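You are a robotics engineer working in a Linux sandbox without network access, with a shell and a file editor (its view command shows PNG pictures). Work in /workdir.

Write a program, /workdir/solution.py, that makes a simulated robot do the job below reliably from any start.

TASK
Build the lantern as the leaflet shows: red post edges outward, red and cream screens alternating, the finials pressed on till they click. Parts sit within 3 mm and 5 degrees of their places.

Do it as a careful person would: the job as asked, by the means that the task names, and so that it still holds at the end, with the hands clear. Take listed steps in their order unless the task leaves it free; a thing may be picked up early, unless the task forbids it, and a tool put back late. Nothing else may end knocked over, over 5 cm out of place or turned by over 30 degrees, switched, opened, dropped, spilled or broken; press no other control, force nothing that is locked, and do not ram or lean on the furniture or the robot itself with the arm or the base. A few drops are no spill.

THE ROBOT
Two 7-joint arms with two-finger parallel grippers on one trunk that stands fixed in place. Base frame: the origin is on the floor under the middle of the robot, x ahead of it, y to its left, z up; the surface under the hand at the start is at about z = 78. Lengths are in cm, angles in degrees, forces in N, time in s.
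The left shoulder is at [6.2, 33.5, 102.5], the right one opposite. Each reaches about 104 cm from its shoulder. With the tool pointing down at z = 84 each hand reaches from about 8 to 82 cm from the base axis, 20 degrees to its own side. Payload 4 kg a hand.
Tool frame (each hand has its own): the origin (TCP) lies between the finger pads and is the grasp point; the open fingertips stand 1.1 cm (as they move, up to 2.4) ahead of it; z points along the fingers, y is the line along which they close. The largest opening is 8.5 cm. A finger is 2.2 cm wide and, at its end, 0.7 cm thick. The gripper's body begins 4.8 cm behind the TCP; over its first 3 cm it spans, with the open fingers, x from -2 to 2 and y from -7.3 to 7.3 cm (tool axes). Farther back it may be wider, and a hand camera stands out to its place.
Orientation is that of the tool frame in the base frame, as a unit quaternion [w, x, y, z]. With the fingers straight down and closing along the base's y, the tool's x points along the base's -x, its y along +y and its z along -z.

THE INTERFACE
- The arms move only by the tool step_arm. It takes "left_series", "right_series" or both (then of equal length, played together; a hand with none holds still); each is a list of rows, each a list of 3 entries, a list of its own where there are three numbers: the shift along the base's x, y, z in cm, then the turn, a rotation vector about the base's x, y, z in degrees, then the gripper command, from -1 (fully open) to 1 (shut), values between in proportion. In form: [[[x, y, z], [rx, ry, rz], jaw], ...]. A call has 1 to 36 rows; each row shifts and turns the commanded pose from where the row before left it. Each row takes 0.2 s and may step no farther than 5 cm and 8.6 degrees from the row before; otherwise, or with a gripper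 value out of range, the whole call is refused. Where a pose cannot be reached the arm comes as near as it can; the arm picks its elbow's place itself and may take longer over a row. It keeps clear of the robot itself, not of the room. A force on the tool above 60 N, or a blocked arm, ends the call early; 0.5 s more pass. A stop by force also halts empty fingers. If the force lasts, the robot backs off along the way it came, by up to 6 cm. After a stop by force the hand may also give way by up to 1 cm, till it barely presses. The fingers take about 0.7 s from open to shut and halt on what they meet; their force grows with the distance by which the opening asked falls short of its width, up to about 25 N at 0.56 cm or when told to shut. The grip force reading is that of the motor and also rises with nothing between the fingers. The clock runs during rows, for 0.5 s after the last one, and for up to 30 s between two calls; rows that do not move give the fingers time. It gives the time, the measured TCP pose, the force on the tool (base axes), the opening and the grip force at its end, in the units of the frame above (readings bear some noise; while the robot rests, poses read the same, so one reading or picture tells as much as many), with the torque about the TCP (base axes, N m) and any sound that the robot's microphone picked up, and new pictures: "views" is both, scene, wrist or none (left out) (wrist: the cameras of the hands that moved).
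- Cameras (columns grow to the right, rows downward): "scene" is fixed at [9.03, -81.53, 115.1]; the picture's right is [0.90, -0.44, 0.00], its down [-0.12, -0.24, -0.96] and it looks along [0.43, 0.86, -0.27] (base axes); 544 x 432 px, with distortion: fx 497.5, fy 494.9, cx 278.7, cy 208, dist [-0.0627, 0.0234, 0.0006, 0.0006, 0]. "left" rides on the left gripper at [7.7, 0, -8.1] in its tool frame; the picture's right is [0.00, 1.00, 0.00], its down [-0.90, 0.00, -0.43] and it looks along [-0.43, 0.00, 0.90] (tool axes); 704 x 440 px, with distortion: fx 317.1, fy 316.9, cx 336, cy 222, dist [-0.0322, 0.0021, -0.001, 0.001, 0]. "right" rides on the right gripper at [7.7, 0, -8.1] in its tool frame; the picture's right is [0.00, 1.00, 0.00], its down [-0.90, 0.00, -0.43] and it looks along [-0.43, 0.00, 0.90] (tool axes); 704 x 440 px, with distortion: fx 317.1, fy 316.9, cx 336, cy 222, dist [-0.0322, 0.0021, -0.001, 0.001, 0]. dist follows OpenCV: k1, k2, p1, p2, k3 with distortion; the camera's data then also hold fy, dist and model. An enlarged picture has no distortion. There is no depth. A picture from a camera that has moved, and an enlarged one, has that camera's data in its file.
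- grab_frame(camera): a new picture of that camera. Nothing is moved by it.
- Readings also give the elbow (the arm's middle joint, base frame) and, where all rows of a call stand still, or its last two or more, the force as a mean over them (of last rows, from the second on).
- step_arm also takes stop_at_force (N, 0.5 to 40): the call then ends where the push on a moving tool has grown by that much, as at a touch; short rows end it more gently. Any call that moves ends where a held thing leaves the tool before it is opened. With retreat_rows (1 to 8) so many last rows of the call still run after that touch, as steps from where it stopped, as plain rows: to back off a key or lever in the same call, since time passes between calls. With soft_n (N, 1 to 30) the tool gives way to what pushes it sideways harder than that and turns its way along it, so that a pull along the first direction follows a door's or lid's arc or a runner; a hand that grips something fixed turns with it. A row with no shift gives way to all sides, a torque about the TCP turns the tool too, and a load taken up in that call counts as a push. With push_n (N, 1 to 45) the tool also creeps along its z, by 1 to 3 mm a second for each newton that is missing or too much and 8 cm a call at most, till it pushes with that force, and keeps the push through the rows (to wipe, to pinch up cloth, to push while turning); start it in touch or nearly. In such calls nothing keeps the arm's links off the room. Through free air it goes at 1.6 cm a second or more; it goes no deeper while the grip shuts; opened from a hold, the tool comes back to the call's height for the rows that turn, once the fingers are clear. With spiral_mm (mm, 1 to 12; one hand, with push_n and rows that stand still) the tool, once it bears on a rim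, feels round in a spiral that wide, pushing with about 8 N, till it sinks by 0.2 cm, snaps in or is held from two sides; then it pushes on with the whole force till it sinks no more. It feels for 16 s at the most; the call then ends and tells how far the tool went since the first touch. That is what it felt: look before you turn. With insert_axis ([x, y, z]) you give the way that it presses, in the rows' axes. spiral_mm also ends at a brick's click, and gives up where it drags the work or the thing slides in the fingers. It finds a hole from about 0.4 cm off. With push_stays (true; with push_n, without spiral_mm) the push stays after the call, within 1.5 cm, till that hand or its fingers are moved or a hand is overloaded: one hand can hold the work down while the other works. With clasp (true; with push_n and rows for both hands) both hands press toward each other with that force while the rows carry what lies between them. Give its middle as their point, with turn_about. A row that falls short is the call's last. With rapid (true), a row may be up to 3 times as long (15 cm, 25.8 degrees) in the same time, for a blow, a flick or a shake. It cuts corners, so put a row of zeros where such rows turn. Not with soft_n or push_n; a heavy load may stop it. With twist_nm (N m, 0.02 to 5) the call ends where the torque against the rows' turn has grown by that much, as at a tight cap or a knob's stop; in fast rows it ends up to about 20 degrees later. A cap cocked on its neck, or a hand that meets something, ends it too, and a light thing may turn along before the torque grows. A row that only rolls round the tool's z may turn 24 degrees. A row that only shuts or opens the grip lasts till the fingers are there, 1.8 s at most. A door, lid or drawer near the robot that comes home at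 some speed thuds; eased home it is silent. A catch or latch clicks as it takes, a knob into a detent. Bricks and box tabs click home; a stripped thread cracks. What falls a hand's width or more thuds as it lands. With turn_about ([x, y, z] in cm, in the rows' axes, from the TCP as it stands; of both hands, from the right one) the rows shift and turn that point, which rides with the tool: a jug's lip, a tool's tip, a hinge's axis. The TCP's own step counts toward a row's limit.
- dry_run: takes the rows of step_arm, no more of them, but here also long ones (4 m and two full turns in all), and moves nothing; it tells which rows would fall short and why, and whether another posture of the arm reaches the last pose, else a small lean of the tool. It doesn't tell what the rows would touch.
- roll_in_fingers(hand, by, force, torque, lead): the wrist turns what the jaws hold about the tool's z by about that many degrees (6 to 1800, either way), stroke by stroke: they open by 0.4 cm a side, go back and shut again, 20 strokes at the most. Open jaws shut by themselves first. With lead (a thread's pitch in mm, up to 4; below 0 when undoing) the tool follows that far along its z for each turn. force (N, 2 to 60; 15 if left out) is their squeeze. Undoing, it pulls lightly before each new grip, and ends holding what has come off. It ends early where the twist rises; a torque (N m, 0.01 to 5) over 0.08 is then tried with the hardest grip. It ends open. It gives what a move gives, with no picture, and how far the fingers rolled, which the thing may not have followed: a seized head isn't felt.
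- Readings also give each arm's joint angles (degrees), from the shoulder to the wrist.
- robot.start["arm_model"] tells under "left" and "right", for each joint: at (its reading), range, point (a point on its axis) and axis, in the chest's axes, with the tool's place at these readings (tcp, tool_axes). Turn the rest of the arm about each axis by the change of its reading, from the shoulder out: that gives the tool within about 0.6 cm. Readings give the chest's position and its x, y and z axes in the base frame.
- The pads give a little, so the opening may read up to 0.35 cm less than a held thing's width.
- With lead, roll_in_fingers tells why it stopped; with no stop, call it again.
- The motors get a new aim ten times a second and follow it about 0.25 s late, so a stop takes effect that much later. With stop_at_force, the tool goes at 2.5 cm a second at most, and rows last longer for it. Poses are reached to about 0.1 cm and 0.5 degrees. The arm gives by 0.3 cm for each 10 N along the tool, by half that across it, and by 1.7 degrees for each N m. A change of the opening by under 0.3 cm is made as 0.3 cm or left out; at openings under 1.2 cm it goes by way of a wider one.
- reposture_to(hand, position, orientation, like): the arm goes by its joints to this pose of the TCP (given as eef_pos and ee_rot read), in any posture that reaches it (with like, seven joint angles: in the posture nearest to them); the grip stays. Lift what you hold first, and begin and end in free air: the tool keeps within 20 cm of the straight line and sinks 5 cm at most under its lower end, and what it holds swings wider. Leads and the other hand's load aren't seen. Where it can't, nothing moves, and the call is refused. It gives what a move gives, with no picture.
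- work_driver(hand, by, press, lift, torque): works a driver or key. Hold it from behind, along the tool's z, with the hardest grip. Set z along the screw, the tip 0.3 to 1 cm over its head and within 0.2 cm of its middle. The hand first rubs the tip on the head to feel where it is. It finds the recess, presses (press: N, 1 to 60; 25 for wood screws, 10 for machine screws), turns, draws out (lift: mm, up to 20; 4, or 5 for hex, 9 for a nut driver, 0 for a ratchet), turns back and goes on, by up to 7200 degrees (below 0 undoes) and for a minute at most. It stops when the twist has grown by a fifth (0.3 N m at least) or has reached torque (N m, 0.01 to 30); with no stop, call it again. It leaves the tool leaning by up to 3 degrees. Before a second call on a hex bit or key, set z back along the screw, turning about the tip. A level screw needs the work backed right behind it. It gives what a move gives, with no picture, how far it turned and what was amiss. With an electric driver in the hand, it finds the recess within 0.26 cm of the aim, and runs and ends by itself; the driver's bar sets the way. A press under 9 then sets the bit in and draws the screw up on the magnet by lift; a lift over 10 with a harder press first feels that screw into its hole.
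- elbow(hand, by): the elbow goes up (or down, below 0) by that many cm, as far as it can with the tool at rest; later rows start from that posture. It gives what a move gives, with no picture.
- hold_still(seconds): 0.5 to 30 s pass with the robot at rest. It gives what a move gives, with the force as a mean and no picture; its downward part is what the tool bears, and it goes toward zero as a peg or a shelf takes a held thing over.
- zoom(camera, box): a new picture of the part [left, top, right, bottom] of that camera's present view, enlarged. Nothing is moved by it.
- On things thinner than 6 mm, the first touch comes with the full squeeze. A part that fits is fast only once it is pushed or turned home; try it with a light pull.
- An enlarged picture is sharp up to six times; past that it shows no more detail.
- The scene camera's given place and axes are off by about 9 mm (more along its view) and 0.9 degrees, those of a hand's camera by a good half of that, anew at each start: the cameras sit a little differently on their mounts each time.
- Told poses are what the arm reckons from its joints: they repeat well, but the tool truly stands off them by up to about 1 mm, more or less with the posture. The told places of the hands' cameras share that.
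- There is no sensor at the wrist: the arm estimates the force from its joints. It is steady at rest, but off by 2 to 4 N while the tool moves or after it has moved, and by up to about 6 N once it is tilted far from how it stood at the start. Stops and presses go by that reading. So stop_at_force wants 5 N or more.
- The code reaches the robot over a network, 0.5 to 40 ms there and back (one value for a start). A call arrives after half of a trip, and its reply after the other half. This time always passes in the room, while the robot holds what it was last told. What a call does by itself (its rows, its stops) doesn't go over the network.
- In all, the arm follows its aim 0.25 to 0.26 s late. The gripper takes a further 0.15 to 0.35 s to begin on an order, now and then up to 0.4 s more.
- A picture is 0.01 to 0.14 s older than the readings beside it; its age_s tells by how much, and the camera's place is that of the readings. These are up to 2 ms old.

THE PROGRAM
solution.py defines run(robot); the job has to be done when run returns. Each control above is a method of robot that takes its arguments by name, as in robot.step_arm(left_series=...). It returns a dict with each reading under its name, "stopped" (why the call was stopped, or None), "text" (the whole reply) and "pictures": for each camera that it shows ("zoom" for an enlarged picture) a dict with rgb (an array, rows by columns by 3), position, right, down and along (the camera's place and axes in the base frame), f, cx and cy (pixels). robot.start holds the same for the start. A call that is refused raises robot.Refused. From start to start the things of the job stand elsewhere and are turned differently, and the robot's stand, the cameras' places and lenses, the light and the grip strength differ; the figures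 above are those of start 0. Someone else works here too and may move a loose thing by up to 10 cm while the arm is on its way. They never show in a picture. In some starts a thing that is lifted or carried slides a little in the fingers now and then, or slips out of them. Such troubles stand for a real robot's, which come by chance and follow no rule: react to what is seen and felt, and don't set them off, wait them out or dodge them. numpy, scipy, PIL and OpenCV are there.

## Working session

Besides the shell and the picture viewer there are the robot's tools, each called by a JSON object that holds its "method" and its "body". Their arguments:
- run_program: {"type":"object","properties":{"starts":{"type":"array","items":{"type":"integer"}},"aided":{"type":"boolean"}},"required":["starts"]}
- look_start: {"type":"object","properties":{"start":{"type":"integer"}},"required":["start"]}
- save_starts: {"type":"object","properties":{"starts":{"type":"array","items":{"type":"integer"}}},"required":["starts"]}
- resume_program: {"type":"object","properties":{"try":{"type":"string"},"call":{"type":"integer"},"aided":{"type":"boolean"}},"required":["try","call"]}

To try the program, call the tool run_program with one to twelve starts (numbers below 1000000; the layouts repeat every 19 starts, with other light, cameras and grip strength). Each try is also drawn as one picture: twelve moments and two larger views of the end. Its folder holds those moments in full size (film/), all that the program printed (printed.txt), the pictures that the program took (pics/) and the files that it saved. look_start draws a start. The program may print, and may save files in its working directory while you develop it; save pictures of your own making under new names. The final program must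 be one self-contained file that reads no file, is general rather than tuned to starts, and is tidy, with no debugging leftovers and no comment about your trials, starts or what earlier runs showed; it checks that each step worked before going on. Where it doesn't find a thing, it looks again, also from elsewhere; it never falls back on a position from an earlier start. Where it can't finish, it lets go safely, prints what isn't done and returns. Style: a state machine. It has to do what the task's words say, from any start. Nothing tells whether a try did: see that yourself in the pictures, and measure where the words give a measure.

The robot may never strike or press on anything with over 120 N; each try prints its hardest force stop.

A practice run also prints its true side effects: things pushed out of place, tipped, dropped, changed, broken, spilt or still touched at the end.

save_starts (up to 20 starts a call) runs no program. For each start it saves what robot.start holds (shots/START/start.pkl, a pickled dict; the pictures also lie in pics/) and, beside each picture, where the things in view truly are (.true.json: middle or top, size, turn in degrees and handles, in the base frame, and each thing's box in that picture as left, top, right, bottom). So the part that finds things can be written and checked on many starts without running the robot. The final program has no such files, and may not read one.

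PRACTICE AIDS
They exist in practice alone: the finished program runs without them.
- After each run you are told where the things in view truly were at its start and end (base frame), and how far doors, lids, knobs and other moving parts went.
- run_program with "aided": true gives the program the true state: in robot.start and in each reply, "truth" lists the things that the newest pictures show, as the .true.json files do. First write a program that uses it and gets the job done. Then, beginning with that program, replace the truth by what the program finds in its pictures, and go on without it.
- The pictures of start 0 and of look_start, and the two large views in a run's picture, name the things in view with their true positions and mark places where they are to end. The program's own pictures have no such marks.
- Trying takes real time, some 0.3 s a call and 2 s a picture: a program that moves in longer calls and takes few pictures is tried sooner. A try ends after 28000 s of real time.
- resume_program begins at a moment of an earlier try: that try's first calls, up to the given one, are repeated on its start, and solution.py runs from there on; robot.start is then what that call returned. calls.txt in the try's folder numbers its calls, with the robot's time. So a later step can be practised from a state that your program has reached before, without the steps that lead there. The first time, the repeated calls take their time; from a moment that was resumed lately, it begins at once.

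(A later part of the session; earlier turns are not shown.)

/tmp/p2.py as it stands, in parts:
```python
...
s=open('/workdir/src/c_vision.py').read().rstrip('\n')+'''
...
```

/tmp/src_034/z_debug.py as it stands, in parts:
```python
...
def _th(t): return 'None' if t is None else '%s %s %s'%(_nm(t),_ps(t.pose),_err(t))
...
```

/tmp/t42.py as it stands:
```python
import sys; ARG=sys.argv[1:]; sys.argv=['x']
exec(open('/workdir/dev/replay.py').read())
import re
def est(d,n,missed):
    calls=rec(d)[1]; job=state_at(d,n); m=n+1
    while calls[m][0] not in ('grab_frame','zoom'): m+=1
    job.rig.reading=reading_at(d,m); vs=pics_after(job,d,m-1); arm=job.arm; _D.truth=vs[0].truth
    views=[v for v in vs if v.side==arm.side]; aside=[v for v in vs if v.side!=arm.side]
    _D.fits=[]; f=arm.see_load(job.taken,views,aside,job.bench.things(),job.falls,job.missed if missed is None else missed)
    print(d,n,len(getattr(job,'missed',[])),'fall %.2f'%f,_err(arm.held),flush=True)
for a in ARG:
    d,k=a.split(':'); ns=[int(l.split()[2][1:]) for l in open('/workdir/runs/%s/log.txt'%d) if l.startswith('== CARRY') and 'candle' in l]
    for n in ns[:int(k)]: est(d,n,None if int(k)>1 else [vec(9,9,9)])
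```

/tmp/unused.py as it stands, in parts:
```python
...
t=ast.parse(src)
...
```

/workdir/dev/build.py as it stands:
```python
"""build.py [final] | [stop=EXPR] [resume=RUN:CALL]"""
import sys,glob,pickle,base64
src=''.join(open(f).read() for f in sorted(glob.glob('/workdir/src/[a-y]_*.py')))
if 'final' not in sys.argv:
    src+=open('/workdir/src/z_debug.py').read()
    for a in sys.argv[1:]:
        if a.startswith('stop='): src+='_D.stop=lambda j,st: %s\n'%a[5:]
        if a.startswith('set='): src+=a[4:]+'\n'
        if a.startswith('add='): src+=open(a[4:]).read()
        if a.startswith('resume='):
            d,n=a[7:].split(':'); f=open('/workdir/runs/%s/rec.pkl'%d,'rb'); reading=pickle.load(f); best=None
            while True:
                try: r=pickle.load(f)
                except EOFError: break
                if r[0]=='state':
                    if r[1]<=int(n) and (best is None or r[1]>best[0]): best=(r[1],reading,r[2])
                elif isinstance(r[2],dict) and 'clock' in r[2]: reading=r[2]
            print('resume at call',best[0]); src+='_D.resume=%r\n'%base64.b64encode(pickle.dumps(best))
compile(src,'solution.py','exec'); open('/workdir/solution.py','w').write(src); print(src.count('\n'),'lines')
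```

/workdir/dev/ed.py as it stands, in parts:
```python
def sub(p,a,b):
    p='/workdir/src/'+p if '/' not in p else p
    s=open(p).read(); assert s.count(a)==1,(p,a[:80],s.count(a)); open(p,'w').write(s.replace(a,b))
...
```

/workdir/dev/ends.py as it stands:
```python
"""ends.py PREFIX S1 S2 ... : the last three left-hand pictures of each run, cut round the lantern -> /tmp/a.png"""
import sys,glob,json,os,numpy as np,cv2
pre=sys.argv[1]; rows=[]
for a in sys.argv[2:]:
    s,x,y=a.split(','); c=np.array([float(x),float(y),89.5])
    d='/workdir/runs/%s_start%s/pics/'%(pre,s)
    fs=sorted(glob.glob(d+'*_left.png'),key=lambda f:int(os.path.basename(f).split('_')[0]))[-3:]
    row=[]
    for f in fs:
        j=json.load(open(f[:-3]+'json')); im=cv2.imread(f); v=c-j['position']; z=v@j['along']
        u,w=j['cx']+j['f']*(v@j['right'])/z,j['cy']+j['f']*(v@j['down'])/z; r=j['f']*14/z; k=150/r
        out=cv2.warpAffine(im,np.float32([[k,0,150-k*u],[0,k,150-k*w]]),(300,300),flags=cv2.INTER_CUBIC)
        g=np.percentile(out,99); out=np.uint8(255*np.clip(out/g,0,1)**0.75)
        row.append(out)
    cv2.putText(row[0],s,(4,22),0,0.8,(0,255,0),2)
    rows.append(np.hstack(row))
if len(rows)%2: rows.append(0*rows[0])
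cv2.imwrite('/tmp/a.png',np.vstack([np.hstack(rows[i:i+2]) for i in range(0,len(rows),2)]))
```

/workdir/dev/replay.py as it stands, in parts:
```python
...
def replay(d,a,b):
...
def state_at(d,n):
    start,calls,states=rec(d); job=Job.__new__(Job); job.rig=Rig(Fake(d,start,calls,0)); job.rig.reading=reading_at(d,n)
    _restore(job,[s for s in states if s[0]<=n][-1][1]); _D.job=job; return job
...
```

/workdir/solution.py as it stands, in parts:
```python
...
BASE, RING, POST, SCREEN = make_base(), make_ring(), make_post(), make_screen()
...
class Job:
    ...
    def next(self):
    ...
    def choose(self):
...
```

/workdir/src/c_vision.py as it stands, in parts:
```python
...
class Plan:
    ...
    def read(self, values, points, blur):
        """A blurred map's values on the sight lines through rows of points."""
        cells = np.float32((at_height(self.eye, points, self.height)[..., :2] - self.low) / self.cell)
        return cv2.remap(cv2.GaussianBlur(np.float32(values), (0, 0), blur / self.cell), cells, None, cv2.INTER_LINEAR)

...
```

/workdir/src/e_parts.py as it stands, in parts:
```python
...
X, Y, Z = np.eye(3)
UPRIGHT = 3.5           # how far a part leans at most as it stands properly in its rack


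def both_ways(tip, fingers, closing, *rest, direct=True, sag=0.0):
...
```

```bash
cd /workdir; python3 - <<'EOF'
exec(open('/workdir/dev/ed.py').read())
sub('e_parts.py','''UPRIGHT = 3.5           # how far a part leans at most as it stands properly in its rack
''','''UPRIGHT = 3.5           # how far a part leans at most as it stands properly in its rack
LAST_RESORT = 12.0      # the cost of a grasp that serves only to move a fallen post into the clear
''')
EOF
(OMP_NUM_THREADS=1 timeout 100 python3 /tmp/t42.py 035_start105:12 > /tmp/o1 2>&1 & OMP_NUM_THREADS=1 timeout 100 python3 /tmp/t42.py 035_start97:1 035_start99:1 035_start102:1 035_start104:1 035_start106:1 033_start101:1 033_start105:1 033_start98:1 > /tmp/o2 2>&1; wait); cut -c1-150 /tmp/o1 /tmp/o2
```

```text
Traceback (most recent call last):
  File "/tmp/t42.py", line 13, in <module>
    for n in ns[:int(k)]: est(d,n,None if int(k)>1 else [vec(9,9,9)])
                          ~~~^^^^^^^^^^^^^^^^^^^^^^^^^^^^^^^^^^^^^^^^
  File "/tmp/t42.py", line 9, in est
    _D.fits=[]; f=arm.see_load(job.taken,views,aside,job.bench.things(),job.falls,job.missed if missed is None else missed)
                  ~~~~~~~~~~~~^^^^^^^^^^^^^^^^^^^^^^^^^^^^^^^^^^^^^^^^^^^^^^^^^^^^^^^^^^^^^^^^^^^^^^^^^^^^^^^^^^^^^^^^^^^^^
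  File "z_debug", line 59, in g
  File "/workdir/src/d_arm.py", line 386, in see_load
    held, fall = find_slip(held, blurs, others, pads, falls, self.grasp.sag)
                                                             ^^^^^^^^^^^^^^
AttributeError: 'NoneType' object has no attribute 'sag'
035_start97 56 0 fall 0.00 ERR[ 0.06  0.18 -0.02] tyaw-159.0 ttilt0
035_start99 56 0 fall 0.00 ERR[ 0.05  0.04 -0.01] tyaw98.0 ttilt1
Traceback (most recent call last):
  File "/tmp/t42.py", line 13, in <module>
    for n in ns[:int(k)]: est(d,n,None if int(k)>1 else [vec(9,9,9)])
                          ~~~^^^^^^^^^^^^^^^^^^^^^^^^^^^^^^^^^^^^^^^^
  File "/tmp/t42.py", line 9, in est
    _D.fits=[]; f=arm.see_load(job.taken,views,aside,job.bench.things(),job.falls,job.missed if missed is None else missed)
                  ~~~~~~~~~~~~^^^^^^^^^^^^^^^^^^^^^^^^^^^^^^^^^^^^^^^^^^^^^^^^^^^^^^^^^^^^^^^^^^^^^^^^^^^^^^^^^^^^^^^^^^^^^
  File "z_debug", line 59, in g
  File "/workdir/src/d_arm.py", line 386, in see_load
    held, fall = find_slip(held, blurs, others, pads, falls, self.grasp.sag)
                                                             ^^^^^^^^^^^^^^
AttributeError: 'NoneType' object has no attribute 'sag'
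```

```bash
cd /workdir; sed -i 's/arm=job.arm; _D.truth/arm=job.arm=job.carrier(); _D.truth/' /tmp/t42.py
(OMP_NUM_THREADS=1 timeout 100 python3 /tmp/t42.py 035_start105:14 > /tmp/o1 2>&1 & OMP_NUM_THREADS=1 timeout 100 python3 /tmp/t42.py 035_start97:1 035_start99:1 035_start102:1 035_start104:1 035_start106:1 033_start101:1 033_start105:1 033_start98:1 033_start96:1 033_start103:1 > /tmp/o2 2>&1; wait); cut -c1-150 /tmp/o1 /tmp/o2
```

```text
035_start105 65 0 fall -1.00 ERR[-1.31 -1.33  1.23] tyaw-165.0 ttilt2
035_start105 77 1 fall 0.21 ERR[-0.05 -0.05 -0.04] tyaw-166.0 ttilt2
035_start105 86 2 fall 0.23 ERR[ 0.04 -0.02 -0.03] tyaw-166.0 ttilt2
035_start105 95 3 fall 0.22 ERR[-0.05 -0.02  0.  ] tyaw-165.0 ttilt2
035_start105 104 4 fall 0.21 ERR[-0.02 -0.08 -0.03] tyaw-165.0 ttilt2
035_start105 113 5 fall 0.23 ERR[-0.04 -0.03 -0.02] tyaw-165.0 ttilt1
035_start105 122 6 fall 0.19 ERR[-0.1  -0.03 -0.04] tyaw150.0 ttilt2
035_start105 131 7 fall 0.21 ERR[-0.1   0.03  0.02] tyaw150.0 ttilt2
035_start105 140 8 fall 0.19 ERR[-0.06  0.01  0.03] tyaw150.0 ttilt2
035_start105 149 9 fall 0.21 ERR[ 0.02  0.   -0.01] tyaw150.0 ttilt1
035_start105 158 10 fall 0.18 ERR[-0.1  -0.03  0.  ] tyaw150.0 ttilt2
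035_start105 167 11 fall 0.24 ERR[-0.01 -0.03 -0.09] tyaw150.0 ttilt1
035_start105 176 12 fall 0.22 ERR[ 0.05  0.16 -0.06] tyaw60.0 ttilt2
035_start105 185 13 fall 0.21 ERR[ 0.03  0.07 -0.11] tyaw60.0 ttilt2
035_start97 56 0 fall 0.00 ERR[ 0.06  0.18 -0.02] tyaw-159.0 ttilt0
035_start99 56 0 fall 0.00 ERR[ 0.05  0.04 -0.01] tyaw98.0 ttilt1
035_start102 69 0 fall 0.00 ERR[ 0.06 -0.21  0.03] tyaw-55.0 ttilt0
035_start104 56 0 fall 0.00 ERR[ 0.13  0.2  -0.03] tyaw-170.0 ttilt0
035_start106 56 0 fall 0.00 ERR[0.09 0.03 0.04] tyaw101.0 ttilt0
033_start101 68 0 fall 0.00 ERR[0.04 0.02 0.55] tyaw-117.0 ttilt0
033_start105 65 0 fall 0.00 ERR[-0.04 -0.13 -0.03] tyaw-162.0 ttilt2
033_start98 67 0 fall 0.00 ERR[ 0.06 -0.09 -0.03] tyaw-129.0 ttilt0
033_start96 69 0 fall 0.00 ERR[ 0.06 -0.21  0.04] tyaw-123.0 ttilt0
033_start103 67 0 fall 0.00 ERR[ 0.09 -0.14  0.03] tyaw74.0 ttilt0
```

```bash
cd /workdir; cat > /tmp/t43.py <<'EOF'
import sys; sys.argv=['x']
exec(open('/workdir/dev/replay.py').read())
for d,n,only in (('035_start97',122,0),('035_start97',122,1),('031_start101',304,0)):
    job=state_at(d,n); job.use=lambda side:None; job.lost_at=None
    job.seat=next(s for s in job.bench.seats if not s.filled)
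    if only: job.bench.loose=[t for t in job.bench.loose if t.shape is not POST or t.lying]
    print(d,only,job.choose(),_th(job.part),job.grasp.cost,job.grasp.direct)
EOF
timeout 100 python3 /tmp/t43.py; python3 dev/build.py final; python3 /tmp/unused.py 2>&1 | grep -v "unused method Job" | head -8; awk 'length>120' solution.py | wc -l; cp solution.py dev/solution_036.py; rm -rf /tmp/src_036; cp -r src /tmp/src_036; python3 -c "import solution; print('ok')"; diff dev/solution_034.py solution.py
```

```text
035_start97 0 State.TAKE POST [54.99 31.99 80.5 ] az-89 ln0.0  0.0 True
035_start97 1 State.TAKE POST [51.45 28.16 81.08] az-177 ln89.4  0.0 False
2878 lines
arg unused fit_loose part 1478
arg unused fit_loose views 1478
arg unused fit_loose others 1478
arg unused fit_loose scale 1478
arg unused grasps part 1482
arg unused fits part 1601
arg unused fits views 1601
arg unused fits others 1601
0
ok
772a773,783
> def find_stray(thing, blurs, others, pads):
>     """A held part where it has slid far to one side, if it shows much better there."""
>     local = slides(np.arange(-0.6, 0.61, 0.05))
>     finds = [(slide_merits(thing, blurs, others, pads, 1.5 * local).max() + 0.15, thing.pose)]
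>     for middle in (-2.7, -1.5, 1.5, 2.7):
>         anchor = thing.pose.shifted(middle * pads.R[:, 0])
>         merits = slide_merits(thing.at(anchor), blurs, others, pads, local)
>         finds.append((merits.max(), anchor.nudged(local[merits.argmax()], pads)))
>     return thing.at(max(finds, key=lambda each: each[0])[1])
> 
> 
1378a1390,1391
>         if missed and held.shape is CANDLE:
>             held = find_stray(held, blurs, others, pads)
1425a1439
> LAST_RESORT = 12.0      # the cost of a grasp that serves only to move a fallen post into the clear
1657c1671
<             places += [(along, end, 12) for along in (6.5, 8.7, 10.9) for end in (-1, 1)]      # only to move it
---
>             places += [(along, end, LAST_RESORT) for along in (6.5, 8.7, 10.9) for end in (-1, 1)]
2523c2537
<             if self.part:
---
>             if self.part and (group is parts or self.grasp.cost < LAST_RESORT):
Traceback (most recent call last):
  File "/tmp/t43.py", line 7, in <module>
    print(d,only,job.choose(),_th(job.part),job.grasp.cost,job.grasp.direct)
                 ~~~~~~~~~~^^
  File "z_debug", line 90, in g
  File "/workdir/src/h_job.py", line 246, in choose
    self.search(seat.kind)
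    ~~~~~~~~~~~^^^^^^^^^^^
  File "/workdir/src/h_job.py", line 144, in search
    arm.set_gap(OPEN)
    ^^^^^^^^^^^
AttributeError: 'NoneType' object has no attribute 'set_gap'
```

{"method": "run_program", "body": {"starts": [120,121,122,123,124,125,126,127,128,129,130,131]}}

```text
start 120: the program ran to its end; ended at 214 s after 149 calls; force stops 0; side effects: none; picture: runs/036_start120/film.png
truly, at the start (base frame, cm): lantern base middle [50.1, -6.9, 79.3], turned -89.0 degrees; battery candle middle [28.9, 5.6, 82.0], turned -28.0 degrees; top ring middle [34.4, -34.2, 80.5], turned -92.0 degrees; lantern post middle [43.0, 27.1, 86.7], turned -90.0 degrees; lantern screen middle [46.7, -39.7, 84.7], turned -92.0 degrees; lantern post middle [43.0, 20.1, 86.7], turned -90.0 degrees; lantern screen middle [47.0, -29.3, 84.7], turned -92.0 degrees; lantern post middle [43.0, 13.1, 86.7], turned -90.0 degrees; lantern screen middle [51.5, -29.5, 84.7], turned -92.0 degrees; lantern post middle [50.0, 27.1, 86.7], turned -90.0 degrees; lantern screen middle [51.2, -39.9, 84.7], turned -92.0 degrees; lantern post middle [50.0, 20.1, 86.7], turned -90.0 degrees; lantern screen middle [55.7, -40.0, 84.7], turned -92.0 degrees; lantern post middle [50.0, 13.1, 86.7], turned -90.0 degrees; lantern screen middle [56.0, -29.6, 84.7], turned -92.0 degrees; brass finial middle [38.7, 27.1, 79.7], turned 40.0 degrees
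truly, at the end (base frame, cm): lantern base middle [49.2, -5.8, 79.3], turned -90.0 degrees; battery candle middle [45.6, -11.9, 82.7], turned -26.0 degrees; top ring middle [34.4, -34.2, 80.5], turned -92.0 degrees; lantern post middle [43.0, 27.1, 86.7], turned -90.0 degrees; lantern screen middle [46.7, -39.7, 84.7], turned -92.0 degrees; lantern post middle [43.0, 20.1, 86.7], turned -90.0 degrees; lantern screen middle [47.0, -29.3, 84.7], turned -92.0 degrees; lantern post middle [43.0, 13.1, 86.7], turned -90.0 degrees; lantern screen middle [51.5, -29.5, 84.7], turned -92.0 degrees; lantern post middle [50.0, 27.1, 86.7], turned -90.0 degrees; lantern screen middle [51.2, -39.9, 84.7], turned -92.0 degrees; lantern post middle [50.0, 20.1, 86.7], turned -90.0 degrees; lantern screen middle [55.7, -40.0, 84.7], turned -92.0 degrees; lantern post middle [50.0, 13.1, 86.7], turned -90.0 degrees; lantern screen middle [56.0, -29.6, 84.7], turned -92.0 degrees; brass finial middle [38.7, 27.1, 79.7], turned 40.0 degrees
carry: the part slipped out of the fingers
take: the candle lies otherwise than it seemed
take: the candle lies otherwise than it seemed
take: the candle lies otherwise than it seemed
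take: the candle lies otherwise than it seemed
take: the candle lies otherwise than it seemed
take: the candle lies otherwise than it seemed
not done: candle not in place, post not in place, post not in place, post not in place, post not in place, post not in place, post not in place, red screen not in place, red screen not in place, red screen not in place, cream screen not in place, cream screen not in place, cream screen not in place, ring not in place, finial not in place, finial not in place, finial not in place, finial not in place, finial not in place, finial not in place

start 121: the program ran to its end; ended at 927 s after 580 calls; force stops 0; side effects: none; picture: runs/036_start121/film.png
truly, at the start (base frame, cm): lantern base middle [50.8, -0.3, 79.3], turned 13.0 degrees; battery candle middle [34.6, 10.4, 82.0], turned 37.0 degrees; top ring middle [39.6, -28.1, 80.5], turned -95.0 degrees; lantern post middle [50.6, 33.3, 86.7], turned -92.0 degrees; lantern screen middle [51.7, -34.2, 84.7], turned -95.0 degrees; lantern post middle [50.3, 26.3, 86.7], turned -92.0 degrees; lantern screen middle [52.5, -23.9, 84.7], turned -95.0 degrees; lantern post middle [50.0, 19.3, 86.7], turned -92.0 degrees; lantern screen middle [57.0, -24.2, 84.7], turned -95.0 degrees; lantern post middle [57.6, 33.0, 86.7], turned -92.0 degrees; lantern screen middle [56.2, -34.6, 84.7], turned -95.0 degrees; lantern post middle [57.3, 26.0, 86.7], turned -92.0 degrees; lantern screen middle [60.6, -34.9, 84.7], turned -95.0 degrees; lantern post middle [57.0, 19.0, 86.7], turned -92.0 degrees; lantern screen middle [61.5, -24.6, 84.7], turned -95.0 degrees; brass finial middle [46.1, 31.9, 79.7], turned 11.0 degrees
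truly, at the end (base frame, cm): lantern base middle [50.0, -0.7, 79.3], turned 13.0 degrees; battery candle middle [50.0, -0.7, 83.2], turned -49.0 degrees; top ring middle [50.0, -0.7, 93.2], turned -107.0 degrees; lantern post middle [44.6, 5.1, 87.1], turned 133.0 degrees; lantern screen middle [51.5, -7.5, 86.6], turned -167.0 degrees; lantern post middle [42.4, -2.5, 87.0], turned -167.0 degrees; lantern screen middle [48.5, 6.1, 86.6], turned -167.0 degrees; lantern post middle [57.7, 1.0, 87.0], turned 13.0 degrees; lantern screen middle [43.4, 1.4, 86.6], turned -107.0 degrees; lantern post middle [47.7, -8.2, 87.0], turned -108.0 degrees; lantern screen middle [56.7, -2.8, 86.6], turned -107.0 degrees; lantern post middle [55.4, -6.5, 87.1], turned -47.0 degrees; lantern screen middle [55.1, 4.0, 86.6], turned -47.0 degrees; lantern post middle [52.3, 6.8, 87.0], turned 73.0 degrees; lantern screen middle [45.0, -5.4, 86.6], turned -47.0 degrees; brass finial middle [44.5, 5.2, 95.0], turned -154.0 degrees
the lantern is built

start 122: the program ran to its end; ended at 965 s after 595 calls; force stops 0; side effects: none; picture: runs/036_start122/film.png
truly, at the start (base frame, cm): lantern base middle [55.0, -1.8, 79.3], turned 16.0 degrees; battery candle middle [44.7, 20.0, 82.8], turned -166.0 degrees; top ring middle [44.3, -28.1, 80.5], turned -87.0 degrees; lantern post middle [53.0, 32.1, 86.7], turned -90.0 degrees; lantern screen middle [57.1, -32.7, 84.7], turned -87.0 degrees; lantern post middle [53.0, 25.1, 86.7], turned -90.0 degrees; lantern screen middle [56.6, -22.3, 84.7], turned -87.0 degrees; lantern post middle [53.0, 18.1, 86.7], turned -90.0 degrees; lantern screen middle [61.1, -22.1, 84.7], turned -87.0 degrees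; lantern post middle [60.0, 32.1, 86.7], turned -90.0 degrees; lantern screen middle [61.6, -32.5, 84.7], turned -87.0 degrees; lantern post middle [60.0, 25.1, 86.7], turned -90.0 degrees; lantern screen middle [66.1, -32.3, 84.7], turned -87.0 degrees; lantern post middle [60.0, 18.1, 86.7], turned -90.0 degrees; lantern screen middle [65.6, -21.9, 84.7], turned -87.0 degrees; brass finial middle [39.0, 33.5, 80.0], turned -90.0 degrees
truly, at the end (base frame, cm): lantern base middle [51.2, -2.3, 79.3], turned 15.0 degrees; battery candle middle [51.2, -2.2, 83.2], turned 74.0 degrees; top ring middle [51.2, -2.3, 93.2], turned -105.0 degrees; lantern post middle [43.6, -4.3, 87.0], turned -165.0 degrees; lantern screen middle [44.6, -0.5, 86.6], turned -105.0 degrees; lantern post middle [49.2, -9.9, 87.0], turned -105.0 degrees; lantern screen middle [49.4, 4.5, 86.6], turned -165.0 degrees; lantern post middle [53.2, 5.3, 87.0], turned 75.0 degrees; lantern screen middle [53.1, -8.9, 86.6], turned -164.0 degrees; lantern post middle [56.8, -7.8, 87.1], turned -45.0 degrees; lantern screen middle [58.0, -4.0, 86.6], turned -105.0 degrees; lantern post middle [58.8, -0.3, 87.0], turned 15.0 degrees; lantern screen middle [56.2, 2.6, 86.6], turned -45.0 degrees; lantern post middle [45.6, 3.3, 87.1], turned 135.0 degrees; lantern screen middle [46.3, -7.2, 86.6], turned -45.0 degrees; brass finial middle [59.0, -0.2, 95.0], turned -89.0 degrees
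the lantern is built

start 123: the program ran to its end; ended at 866 s after 548 calls; force stops 0; side effects: none; picture: runs/036_start123/film.png
truly, at the start (base frame, cm): lantern base middle [51.1, -2.1, 79.3], turned 14.0 degrees; battery candle middle [41.5, 15.2, 82.8], turned -173.0 degrees; top ring middle [39.3, -26.4, 80.5], turned -92.0 degrees; lantern post middle [48.0, 32.1, 86.7], turned -90.0 degrees; lantern screen middle [51.6, -32.0, 84.7], turned -92.0 degrees; lantern post middle [48.0, 25.1, 86.7], turned -90.0 degrees; lantern screen middle [51.9, -21.6, 84.7], turned -92.0 degrees; lantern post middle [48.0, 18.1, 86.7], turned -90.0 degrees; lantern screen middle [56.4, -21.7, 84.7], turned -92.0 degrees; lantern post middle [55.0, 32.1, 86.7], turned -90.0 degrees; lantern screen middle [56.1, -32.1, 84.7], turned -92.0 degrees; lantern post middle [55.0, 25.1, 86.7], turned -90.0 degrees; lantern screen middle [60.6, -32.3, 84.7], turned -92.0 degrees; lantern post middle [55.0, 18.1, 86.7], turned -90.0 degrees; lantern screen middle [60.9, -21.9, 84.7], turned -92.0 degrees; brass finial middle [31.7, 18.1, 79.7], turned -179.0 degrees
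truly, at the end (base frame, cm): lantern base middle [51.1, -2.1, 79.3], turned 14.0 degrees; battery candle middle [51.1, -2.2, 83.2], turned -174.0 degrees; top ring middle [51.1, -2.1, 93.2], turned -107.0 degrees; lantern post middle [48.9, -9.6, 87.0], turned -106.0 degrees; lantern screen middle [52.7, -8.8, 86.6], turned -166.0 degrees; lantern post middle [58.8, -0.2, 87.1], turned 13.0 degrees; lantern screen middle [46.1, -6.8, 86.6], turned -46.0 degrees; lantern post middle [53.3, 5.5, 87.0], turned 74.0 degrees; lantern screen middle [44.4, 0.0, 86.6], turned -107.0 degrees; lantern post middle [43.4, -3.9, 87.1], turned -166.0 degrees; lantern screen middle [57.7, -4.0, 86.6], turned -107.0 degrees; lantern post middle [56.5, -7.8, 87.0], turned -46.0 degrees; lantern screen middle [56.1, 2.7, 86.6], turned -47.0 degrees; lantern post middle [45.7, 3.6, 87.0], turned 133.0 degrees; lantern screen middle [49.6, 4.6, 86.6], turned -167.0 degrees; brass finial middle [43.3, -3.9, 95.0], turned 73.0 degrees
the lantern is built

start 124: the program ran to its end; ended at 998 s after 617 calls; force stops 0; side effects: none; picture: runs/036_start124/film.png
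truly, at the start (base frame, cm): lantern base middle [68.2, -6.7, 79.3], turned 108.0 degrees; battery candle middle [52.8, 3.0, 80.0], turned 1.0 degrees; top ring middle [54.0, -32.1, 80.5], turned -93.0 degrees; lantern post middle [63.0, 27.1, 86.7], turned -90.0 degrees; lantern screen middle [66.2, -38.0, 84.7], turned -93.0 degrees; lantern post middle [63.0, 20.1, 86.7], turned -90.0 degrees; lantern screen middle [66.8, -27.6, 84.7], turned -93.0 degrees; lantern post middle [63.0, 13.1, 86.7], turned -90.0 degrees; lantern screen middle [71.3, -27.8, 84.7], turned -93.0 degrees; lantern post middle [70.0, 27.1, 86.7], turned -90.0 degrees; lantern screen middle [70.7, -38.2, 84.7], turned -93.0 degrees; lantern post middle [70.0, 20.1, 86.7], turned -90.0 degrees; lantern screen middle [75.2, -38.4, 84.7], turned -93.0 degrees; lantern post middle [70.0, 13.1, 86.7], turned -90.0 degrees; lantern screen middle [75.8, -28.0, 84.7], turned -93.0 degrees; brass finial middle [58.4, 27.9, 79.7], turned 1.0 degrees
truly, at the end (base frame, cm): lantern base middle [51.7, -3.5, 79.3], turned 105.0 degrees; battery candle middle [51.7, -3.5, 83.2], turned -162.0 degrees; top ring middle [51.7, -3.5, 93.2], turned -75.0 degrees; lantern post middle [57.3, 2.0, 87.0], turned 45.0 degrees; lantern screen middle [58.4, -1.8, 86.6], turned -75.0 degrees; lantern post middle [59.3, -5.6, 87.0], turned -15.0 degrees; lantern screen middle [53.6, 3.1, 86.6], turned -15.0 degrees; lantern post middle [53.7, -11.1, 87.0], turned -75.0 degrees; lantern screen middle [46.8, 1.4, 86.6], turned -136.0 degrees; lantern post middle [46.1, -9.0, 87.0], turned -136.0 degrees; lantern screen middle [56.6, -8.5, 86.6], turned -136.0 degrees; lantern post middle [49.7, 4.1, 87.0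], turned 103.0 degrees; lantern screen middle [49.8, -10.2, 86.6], turned -15.0 degrees; lantern post middle [44.1, -1.4, 87.0], turned 165.0 degrees; lantern screen middle [45.0, -5.2, 86.6], turned -75.0 degrees; brass finial middle [44.0, -1.4, 95.0], turned -150.0 degrees
carry: the part slipped out of the fingers
carry: the part slipped out of the fingers
the lantern is built

start 125: the program ran to its end; ended at 880 s after 547 calls; force stops 0; side effects: none; picture: runs/036_start125/film.png
truly, at the start (base frame, cm): lantern base middle [39.2, -9.1, 79.3], turned -171.0 degrees; battery candle middle [35.9, 5.4, 82.0], turned 93.0 degrees; top ring middle [40.1, -33.8, 80.5], turned -88.0 degrees; lantern post middle [48.0, 27.1, 86.7], turned -90.0 degrees; lantern screen middle [52.8, -38.4, 84.7], turned -88.0 degrees; lantern post middle [48.0, 20.1, 86.7], turned -90.0 degrees; lantern screen middle [52.4, -28.1, 84.7], turned -88.0 degrees; lantern post middle [48.0, 13.1, 86.7], turned -90.0 degrees; lantern screen middle [56.9, -27.9, 84.7], turned -88.0 degrees; lantern post middle [55.0, 27.1, 86.7], turned -90.0 degrees; lantern screen middle [57.3, -38.3, 84.7], turned -88.0 degrees; lantern post middle [55.0, 20.1, 86.7], turned -90.0 degrees; lantern screen middle [61.8, -38.1, 84.7], turned -88.0 degrees; lantern post middle [55.0, 13.1, 86.7], turned -90.0 degrees; lantern screen middle [61.4, -27.7, 84.7], turned -88.0 degrees; brass finial middle [31.4, 27.9, 79.7], turned -39.0 degrees
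truly, at the end (base frame, cm): lantern base middle [39.2, -9.1, 79.3], turned -171.0 degrees; battery candle middle [39.2, -9.1, 83.2], turned 102.0 degrees; top ring middle [39.2, -9.1, 93.2], turned -112.0 degrees; lantern post middle [34.3, -2.9, 87.1], turned 129.0 degrees; lantern screen middle [40.3, -15.9, 86.6], turned -171.0 degrees; lantern post middle [44.2, -15.2, 87.1], turned -51.0 degrees; lantern screen middle [38.2, -2.2, 86.6], turned -171.0 degrees; lantern post middle [31.4, -10.3, 87.0], turned -171.0 degrees; lantern screen middle [32.8, -6.5, 86.6], turned -112.0 degrees; lantern post middle [47.0, -7.9, 87.0], turned 9.0 degrees; lantern screen middle [45.7, -11.5, 86.6], turned -111.0 degrees; lantern post middle [36.4, -16.4, 87.0], turned -111.0 degrees; lantern screen middle [44.6, -4.7, 86.6], turned -51.0 degrees; lantern post middle [42.1, -1.8, 87.0], turned 69.0 degrees; lantern screen middle [33.8, -13.3, 86.6], turned -51.0 degrees; brass finial middle [42.2, -1.6, 95.0], turned 53.0 degrees
the lantern is built

start 126: the program ran to its end; ended at 1129 s after 702 calls; force stops 0; side effects: none; picture: runs/036_start126/film.png
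truly, at the start (base frame, cm): lantern base middle [43.0, -1.4, 79.3], turned -91.0 degrees; battery candle middle [32.0, 22.4, 82.8], turned -45.0 degrees; top ring middle [39.4, -25.2, 80.5], turned -90.0 degrees; lantern post middle [48.0, 32.1, 86.7], turned -90.0 degrees; lantern screen middle [51.9, -30.4, 84.7], turned -90.0 degrees; lantern post middle [48.0, 25.1, 86.7], turned -90.0 degrees; lantern screen middle [51.8, -20.0, 84.7], turned -90.0 degrees; lantern post middle [48.0, 18.1, 86.7], turned -90.0 degrees; lantern screen middle [56.3, -19.9, 84.7], turned -90.0 degrees; lantern post middle [55.0, 32.1, 86.7], turned -90.0 degrees; lantern screen middle [56.4, -30.3, 84.7], turned -90.0 degrees; lantern post middle [55.0, 25.1, 86.7], turned -90.0 degrees; lantern screen middle [60.9, -30.3, 84.7], turned -90.0 degrees; lantern post middle [55.0, 18.1, 86.7], turned -90.0 degrees; lantern screen middle [60.8, -19.9, 84.7], turned -90.0 degrees; brass finial middle [34.5, 32.3, 79.7], turned 169.0 degrees
truly, at the end (base frame, cm): lantern base middle [43.0, -1.4, 79.3], turned -91.0 degrees; battery candle middle [42.9, -1.4, 83.2], turned -32.0 degrees; top ring middle [43.0, -1.4, 93.2], turned -91.0 degrees; lantern post middle [49.9, 2.4, 87.0], turned 29.0 degrees; lantern screen middle [36.0, -1.3, 86.6], turned -91.0 degrees; lantern post middle [42.9, -9.3, 87.0], turned -91.0 degrees; lantern screen middle [39.6, 4.7, 86.6], turned -150.0 degrees; lantern post middle [43.1, 6.5, 87.0], turned 89.0 degrees; lantern screen middle [46.4, -7.4, 86.6], turned -151.0 degrees; lantern post middle [36.2, 2.7, 87.1], turned 149.0 degrees; lantern post middle [49.8, -5.5, 87.1], turned -31.0 degrees; lantern screen middle [46.6, 4.6, 86.6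], turned -31.0 degrees; lantern post middle [36.2, -5.2, 87.0], turned -150.0 degrees; lantern screen middle [39.5, -7.4, 86.6], turned -31.0 degrees; brass finial middle [42.9, -9.4, 95.0], turned 163.0 degrees; brass finial middle [36.0, -5.3, 95.0], turned 163.0 degrees
the lantern is built

start 127: the program ran to its end; ended at 1004 s after 623 calls; force stops 0; side effects: none; picture: runs/036_start127/film.png
truly, at the start (base frame, cm): lantern base middle [55.6, -6.6, 79.3], turned -89.0 degrees; battery candle middle [43.7, 15.9, 82.8], turned 137.0 degrees; top ring middle [49.3, -34.5, 80.5], turned -87.0 degrees; lantern post middle [58.0, 27.1, 86.7], turned -90.0 degrees; lantern screen middle [62.1, -39.0, 84.7], turned -87.0 degrees; lantern post middle [58.0, 20.1, 86.7], turned -90.0 degrees; lantern screen middle [61.6, -28.6, 84.7], turned -87.0 degrees; lantern post middle [58.0, 13.1, 86.7], turned -90.0 degrees; lantern screen middle [66.1, -28.4, 84.7], turned -87.0 degrees; lantern post middle [65.0, 27.1, 86.7], turned -90.0 degrees; lantern screen middle [66.6, -38.8, 84.7], turned -87.0 degrees; lantern post middle [65.0, 20.1, 86.7], turned -90.0 degrees; lantern screen middle [71.1, -38.6, 84.7], turned -87.0 degrees; lantern post middle [65.0, 13.1, 86.7], turned -90.0 degrees; lantern screen middle [70.5, -28.2, 84.7], turned -87.0 degrees; brass finial middle [41.6, 29.2, 79.7], turned 55.0 degrees
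truly, at the end (base frame, cm): lantern base middle [51.2, -3.2, 79.3], turned -85.0 degrees; battery candle middle [51.3, -3.1, 83.2], turned 7.0 degrees; top ring middle [51.2, -3.2, 93.2], turned -85.0 degrees; lantern post middle [58.4, -6.5, 87.0], turned -25.0 degrees; lantern screen middle [47.3, 2.5, 86.6], turned -145.0 degrees; lantern post middle [50.5, 4.6, 87.0], turned 95.0 degrees; lantern screen middle [55.3, -8.9, 86.6], turned -145.0 degrees; lantern post middle [44.8, -7.8, 87.0], turned -145.0 degrees; lantern screen middle [58.2, -2.6, 86.6], turned -85.0 degrees; lantern post middle [57.7, 1.3, 87.1], turned 35.0 degrees; lantern screen middle [54.2, 3.0, 86.6], turned -25.0 degrees; lantern post middle [51.9, -11.1, 87.0], turned -85.0 degrees; lantern screen middle [48.3, -9.5, 86.6], turned -24.0 degrees; lantern post middle [44.1, 0.1, 87.0], turned 155.0 degrees; lantern screen middle [44.4, -3.9, 86.6], turned -85.0 degrees; brass finial middle [44.0, 0.1, 95.0], turned 78.0 degrees
take: the fingers did not get the finial
the lantern is built

start 128: the program ran to its end; ended at 964 s after 597 calls; force stops 0; side effects: none; picture: runs/036_start128/film.png
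truly, at the start (base frame, cm): lantern base middle [48.5, -2.0, 79.3], turned -82.0 degrees; battery candle middle [34.1, 14.8, 82.8], turned -128.0 degrees; top ring middle [39.4, -27.0, 80.5], turned -91.0 degrees; lantern post middle [48.0, 32.2, 86.7], turned -90.0 degrees; lantern screen middle [51.8, -32.4, 84.7], turned -91.0 degrees; lantern post middle [48.0, 25.2, 86.7], turned -90.0 degrees; lantern screen middle [52.0, -22.0, 84.7], turned -91.0 degrees; lantern post middle [48.0, 18.2, 86.7], turned -90.0 degrees; lantern screen middle [56.5, -22.1, 84.7], turned -91.0 degrees; lantern post middle [55.0, 32.2, 86.7], turned -90.0 degrees; lantern screen middle [56.3, -32.5, 84.7], turned -91.0 degrees; lantern post middle [55.0, 25.2, 86.7], turned -90.0 degrees; lantern screen middle [60.8, -32.6, 84.7], turned -91.0 degrees; lantern post middle [55.0, 18.2, 86.7], turned -90.0 degrees; lantern screen middle [61.0, -22.2, 84.7], turned -91.0 degrees; brass finial middle [34.0, 33.5, 80.0], turned -90.0 degrees
truly, at the end (base frame, cm): lantern base middle [48.5, -2.0, 79.3], turned -82.0 degrees; battery candle middle [48.4, -2.0, 83.2], turned -119.0 degrees; top ring middle [48.5, -2.0, 93.2], turned -82.0 degrees; lantern post middle [54.7, 2.9, 87.0], turned 38.0 degrees; lantern screen middle [55.4, -1.0, 86.6], turned -82.0 degrees; lantern post middle [55.8, -4.9, 87.0], turned -22.0 degrees; lantern screen middle [52.8, -7.4, 86.6], turned -142.0 degrees; lantern post middle [47.4, 5.8, 87.1], turned 98.0 degrees; lantern screen middle [45.9, -8.4, 86.6], turned -22.0 degrees; lantern post middle [42.3, -6.8, 87.1], turned -142.0 degrees; lantern screen middle [51.1, 4.5, 86.6], turned -22.0 degrees; lantern post middle [49.6, -9.8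, 87.0], turned -82.0 degrees; lantern screen middle [44.3, 3.5, 86.6], turned -142.0 degrees; lantern post middle [41.2, 1.0, 87.0], turned 159.0 degrees; lantern screen middle [41.7, -2.9, 86.6], turned -82.0 degrees; brass finial middle [56.0, -4.9, 95.0], turned -96.0 degrees
take: the part slipped out of the fingers
take: the finial lies otherwise than it seemed
the lantern is built

start 129: the program ran to its end; ended at 980 s after 609 calls; force stops 0; side effects: none; picture: runs/036_start129/film.png
truly, at the start (base frame, cm): lantern base middle [53.2, -1.9, 79.3], turned 168.0 degrees; battery candle middle [36.4, 15.3, 82.8], turned 11.0 degrees; top ring middle [39.8, -27.2, 80.5], turned -95.0 degrees; lantern post middle [48.0, 32.1, 86.7], turned -90.0 degrees; lantern screen middle [51.8, -33.5, 84.7], turned -95.0 degrees; lantern post middle [48.0, 25.1, 86.7], turned -90.0 degrees; lantern screen middle [52.8, -23.1, 84.7], turned -95.0 degrees; lantern post middle [48.0, 18.1, 86.7], turned -90.0 degrees; lantern screen middle [57.2, -23.5, 84.7], turned -95.0 degrees; lantern post middle [55.0, 32.1, 86.7], turned -90.0 degrees; lantern screen middle [56.3, -33.9, 84.7], turned -95.0 degrees; lantern post middle [55.0, 25.1, 86.7], turned -90.0 degrees; lantern screen middle [60.8, -34.3, 84.7], turned -95.0 degrees; lantern post middle [55.0, 18.1, 86.7], turned -90.0 degrees; lantern screen middle [61.7, -23.9, 84.7], turned -95.0 degrees; brass finial middle [34.0, 33.5, 80.0], turned -90.0 degrees
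truly, at the end (base frame, cm): lantern base middle [51.4, -2.3, 79.3], turned 169.0 degrees; battery candle middle [51.4, -2.1, 83.2], turned -75.0 degrees; top ring middle [51.3, -2.3, 93.2], turned -71.0 degrees; lantern post middle [53.9, -9.7, 87.1], turned -71.0 degrees; lantern screen middle [50.0, -9.1, 86.6], turned 168.0 degrees; lantern post middle [59.1, -3.8, 87.0], turned -11.0 degrees; lantern screen middle [56.6, -6.9, 86.6], turned -131.0 degrees; lantern post middle [56.5, 3.7, 87.0], turned 49.0 degrees; lantern screen middle [46.1, 2.3, 86.6], turned -131.0 degrees; lantern post middle [43.6, -0.7, 87.0], turned 169.0 degrees; lantern screen middle [52.7, 4.6, 86.6], turned -11.0 degrees; lantern post middle [46.2, -8.2, 87.0], turned -131.0 degrees; lantern screen middle [57.9, 0.0, 86.6], turned -71.0 degrees; lantern post middle [48.8, 5.2, 87.1], turned 109.0 degrees; lantern screen middle [44.8, -4.5, 86.6], turned -71.0 degrees; brass finial middle [56.6, 3.8, 95.0], turned -71.0 degrees
take: the finial is not where it was
take: the finial lies otherwise than it seemed
the lantern is built

start 130: the program ran to its end; ended at 934 s after 573 calls; force stops 0; side effects: none; picture: runs/036_start130/film.png
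truly, at the start (base frame, cm): lantern base middle [48.1, -2.1, 79.3], turned -179.0 degrees; battery candle middle [32.1, 18.7, 82.8], turned 37.0 degrees; top ring middle [38.8, -30.0, 80.5], turned -89.0 degrees; lantern post middle [48.0, 32.1, 86.7], turned -90.0 degrees; lantern screen middle [51.4, -34.8, 84.7], turned -89.0 degrees; lantern post middle [48.0, 25.1, 86.7], turned -90.0 degrees; lantern screen middle [51.2, -24.4, 84.7], turned -89.0 degrees; lantern post middle [48.0, 18.1, 86.7], turned -90.0 degrees; lantern screen middle [55.7, -24.3, 84.7], turned -89.0 degrees; lantern post middle [55.0, 32.1, 86.7], turned -90.0 degrees; lantern screen middle [55.9, -34.7, 84.7], turned -89.0 degrees; lantern post middle [55.0, 25.1, 86.7], turned -90.0 degrees; lantern screen middle [60.4, -34.6, 84.7], turned -89.0 degrees; lantern post middle [55.0, 18.1, 86.7], turned -90.0 degrees; lantern screen middle [60.2, -24.2, 84.7], turned -89.0 degrees; brass finial middle [32.2, 28.5, 79.7], turned 87.0 degrees
truly, at the end (base frame, cm): lantern base middle [48.1, -2.1, 79.3], turned -179.0 degrees; battery candle middle [48.0, -2.1, 83.2], turned 53.0 degrees; top ring middle [48.1, -2.1, 93.2], turned -59.0 degrees; lantern post middle [44.3, -8.9, 87.0], turned -119.0 degrees; lantern screen middle [42.1, 1.4, 86.6], turned -119.0 degrees; lantern post middle [52.2, -8.8, 87.1], turned -58.0 degrees; lantern screen middle [48.1, 4.9, 86.6], turned -179.0 degrees; lantern post middle [52.0, 4.8, 87.0], turned 61.0 degrees; lantern screen middle [48.3, -9.0, 86.6], turned -179.0 degrees; lantern post middle [40.2, -2.2, 87.0], turned -179.0 degrees; lantern screen middle [42.2, -5.6, 86.6], turned -59.0 degrees; lantern post middle [56.0, -1.9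, 87.0], turned 1.0 degrees; lantern screen middle [54.1, 1.6, 86.6], turned -59.0 degrees; lantern post middle [44.1, 4.7, 87.1], turned 121.0 degrees; lantern screen middle [54.2, -5.4, 86.6], turned -119.0 degrees; brass finial middle [44.0, 4.9, 95.0], turned -132.0 degrees
the lantern is built

start 131: the program ran to its end; ended at 1006 s after 616 calls; force stops 0; side effects: none; picture: runs/036_start131/film.png
truly, at the start (base frame, cm): lantern base middle [46.8, -6.9, 79.3], turned 93.0 degrees; battery candle middle [37.7, 3.0, 80.0], turned -178.0 degrees; top ring middle [38.9, -32.8, 80.5], turned -89.0 degrees; lantern post middle [48.0, 27.1, 86.7], turned -90.0 degrees; lantern screen middle [51.5, -37.7, 84.7], turned -89.0 degrees; lantern post middle [48.0, 20.1, 86.7], turned -90.0 degrees; lantern screen middle [51.3, -27.3, 84.7], turned -89.0 degrees; lantern post middle [48.0, 13.1, 86.7], turned -90.0 degrees; lantern screen middle [55.8, -27.3, 84.7], turned -89.0 degrees; lantern post middle [55.0, 27.1, 86.7], turned -90.0 degrees; lantern screen middle [56.0, -37.7, 84.7], turned -89.0 degrees; lantern post middle [55.0, 20.1, 86.7], turned -90.0 degrees; lantern screen middle [60.5, -37.6, 84.7], turned -89.0 degrees; lantern post middle [55.0, 13.1, 86.7], turned -90.0 degrees; lantern screen middle [60.3, -27.2, 84.7], turned -89.0 degrees; brass finial middle [36.0, 30.0, 79.7], turned -69.0 degrees
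truly, at the end (base frame, cm): lantern base middle [46.8, -6.9, 79.3], turned 93.0 degrees; battery candle middle [46.9, -6.8, 83.2], turned -167.0 degrees; top ring middle [46.8, -6.8, 93.2], turned -87.0 degrees; lantern post middle [47.3, -14.7, 87.0], turned -87.0 degrees; lantern screen middle [43.7, -13.1, 86.6], turned -26.0 degrees; lantern post middle [46.3, 1.0, 87.0], turned 93.0 degrees; lantern screen middle [49.9, -0.7, 86.6], turned -27.0 degrees; lantern post middle [53.3, -2.5, 87.0], turned 34.0 degrees; lantern screen middle [43.0, -1.0, 86.6], turned -146.0 degrees; lantern post middle [39.7, -3.3, 87.1], turned 153.0 degrees; lantern screen middle [50.7, -12.6, 86.6], turned -146.0 degrees; lantern post middle [53.8, -10.4, 87.1], turned -27.0 degrees; lantern screen middle [53.8, -6.4, 86.6], turned -86.0 degrees; lantern post middle [40.3, -11.2, 87.0], turned -147.0 degrees; lantern screen middle [39.9, -7.2, 86.6], turned -86.0 degrees; brass finial middle [40.1, -11.3, 95.0], turned 154.0 degrees
carry: the part slipped out of the fingers
carry: the part slipped out of the fingers
the lantern is built
```

```bash
cd /workdir; cmp solution.py dev/solution_036.py && cmp solution.py runs/036_start131/solution.py && echo "final file is the one tried"; rm -f /tmp/a.png; python3 dev/ends.py 036 121,50.0,-0.7 122,51.2,-2.3 123,51.1,-2.1 124,51.7,-3.5 125,39.2,-9.1 126,43.0,-1.4; cp /tmp/a.png /tmp/e1.png; rm -f /tmp/a.png; python3 dev/ends.py 036 127,51.2,-3.2 128,48.5,-2.0 129,51.4,-2.3 130,48.1,-2.1 131,46.8,-6.9; cp /tmp/a.png /tmp/e2.png
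```

```text
final file is the one tried
```

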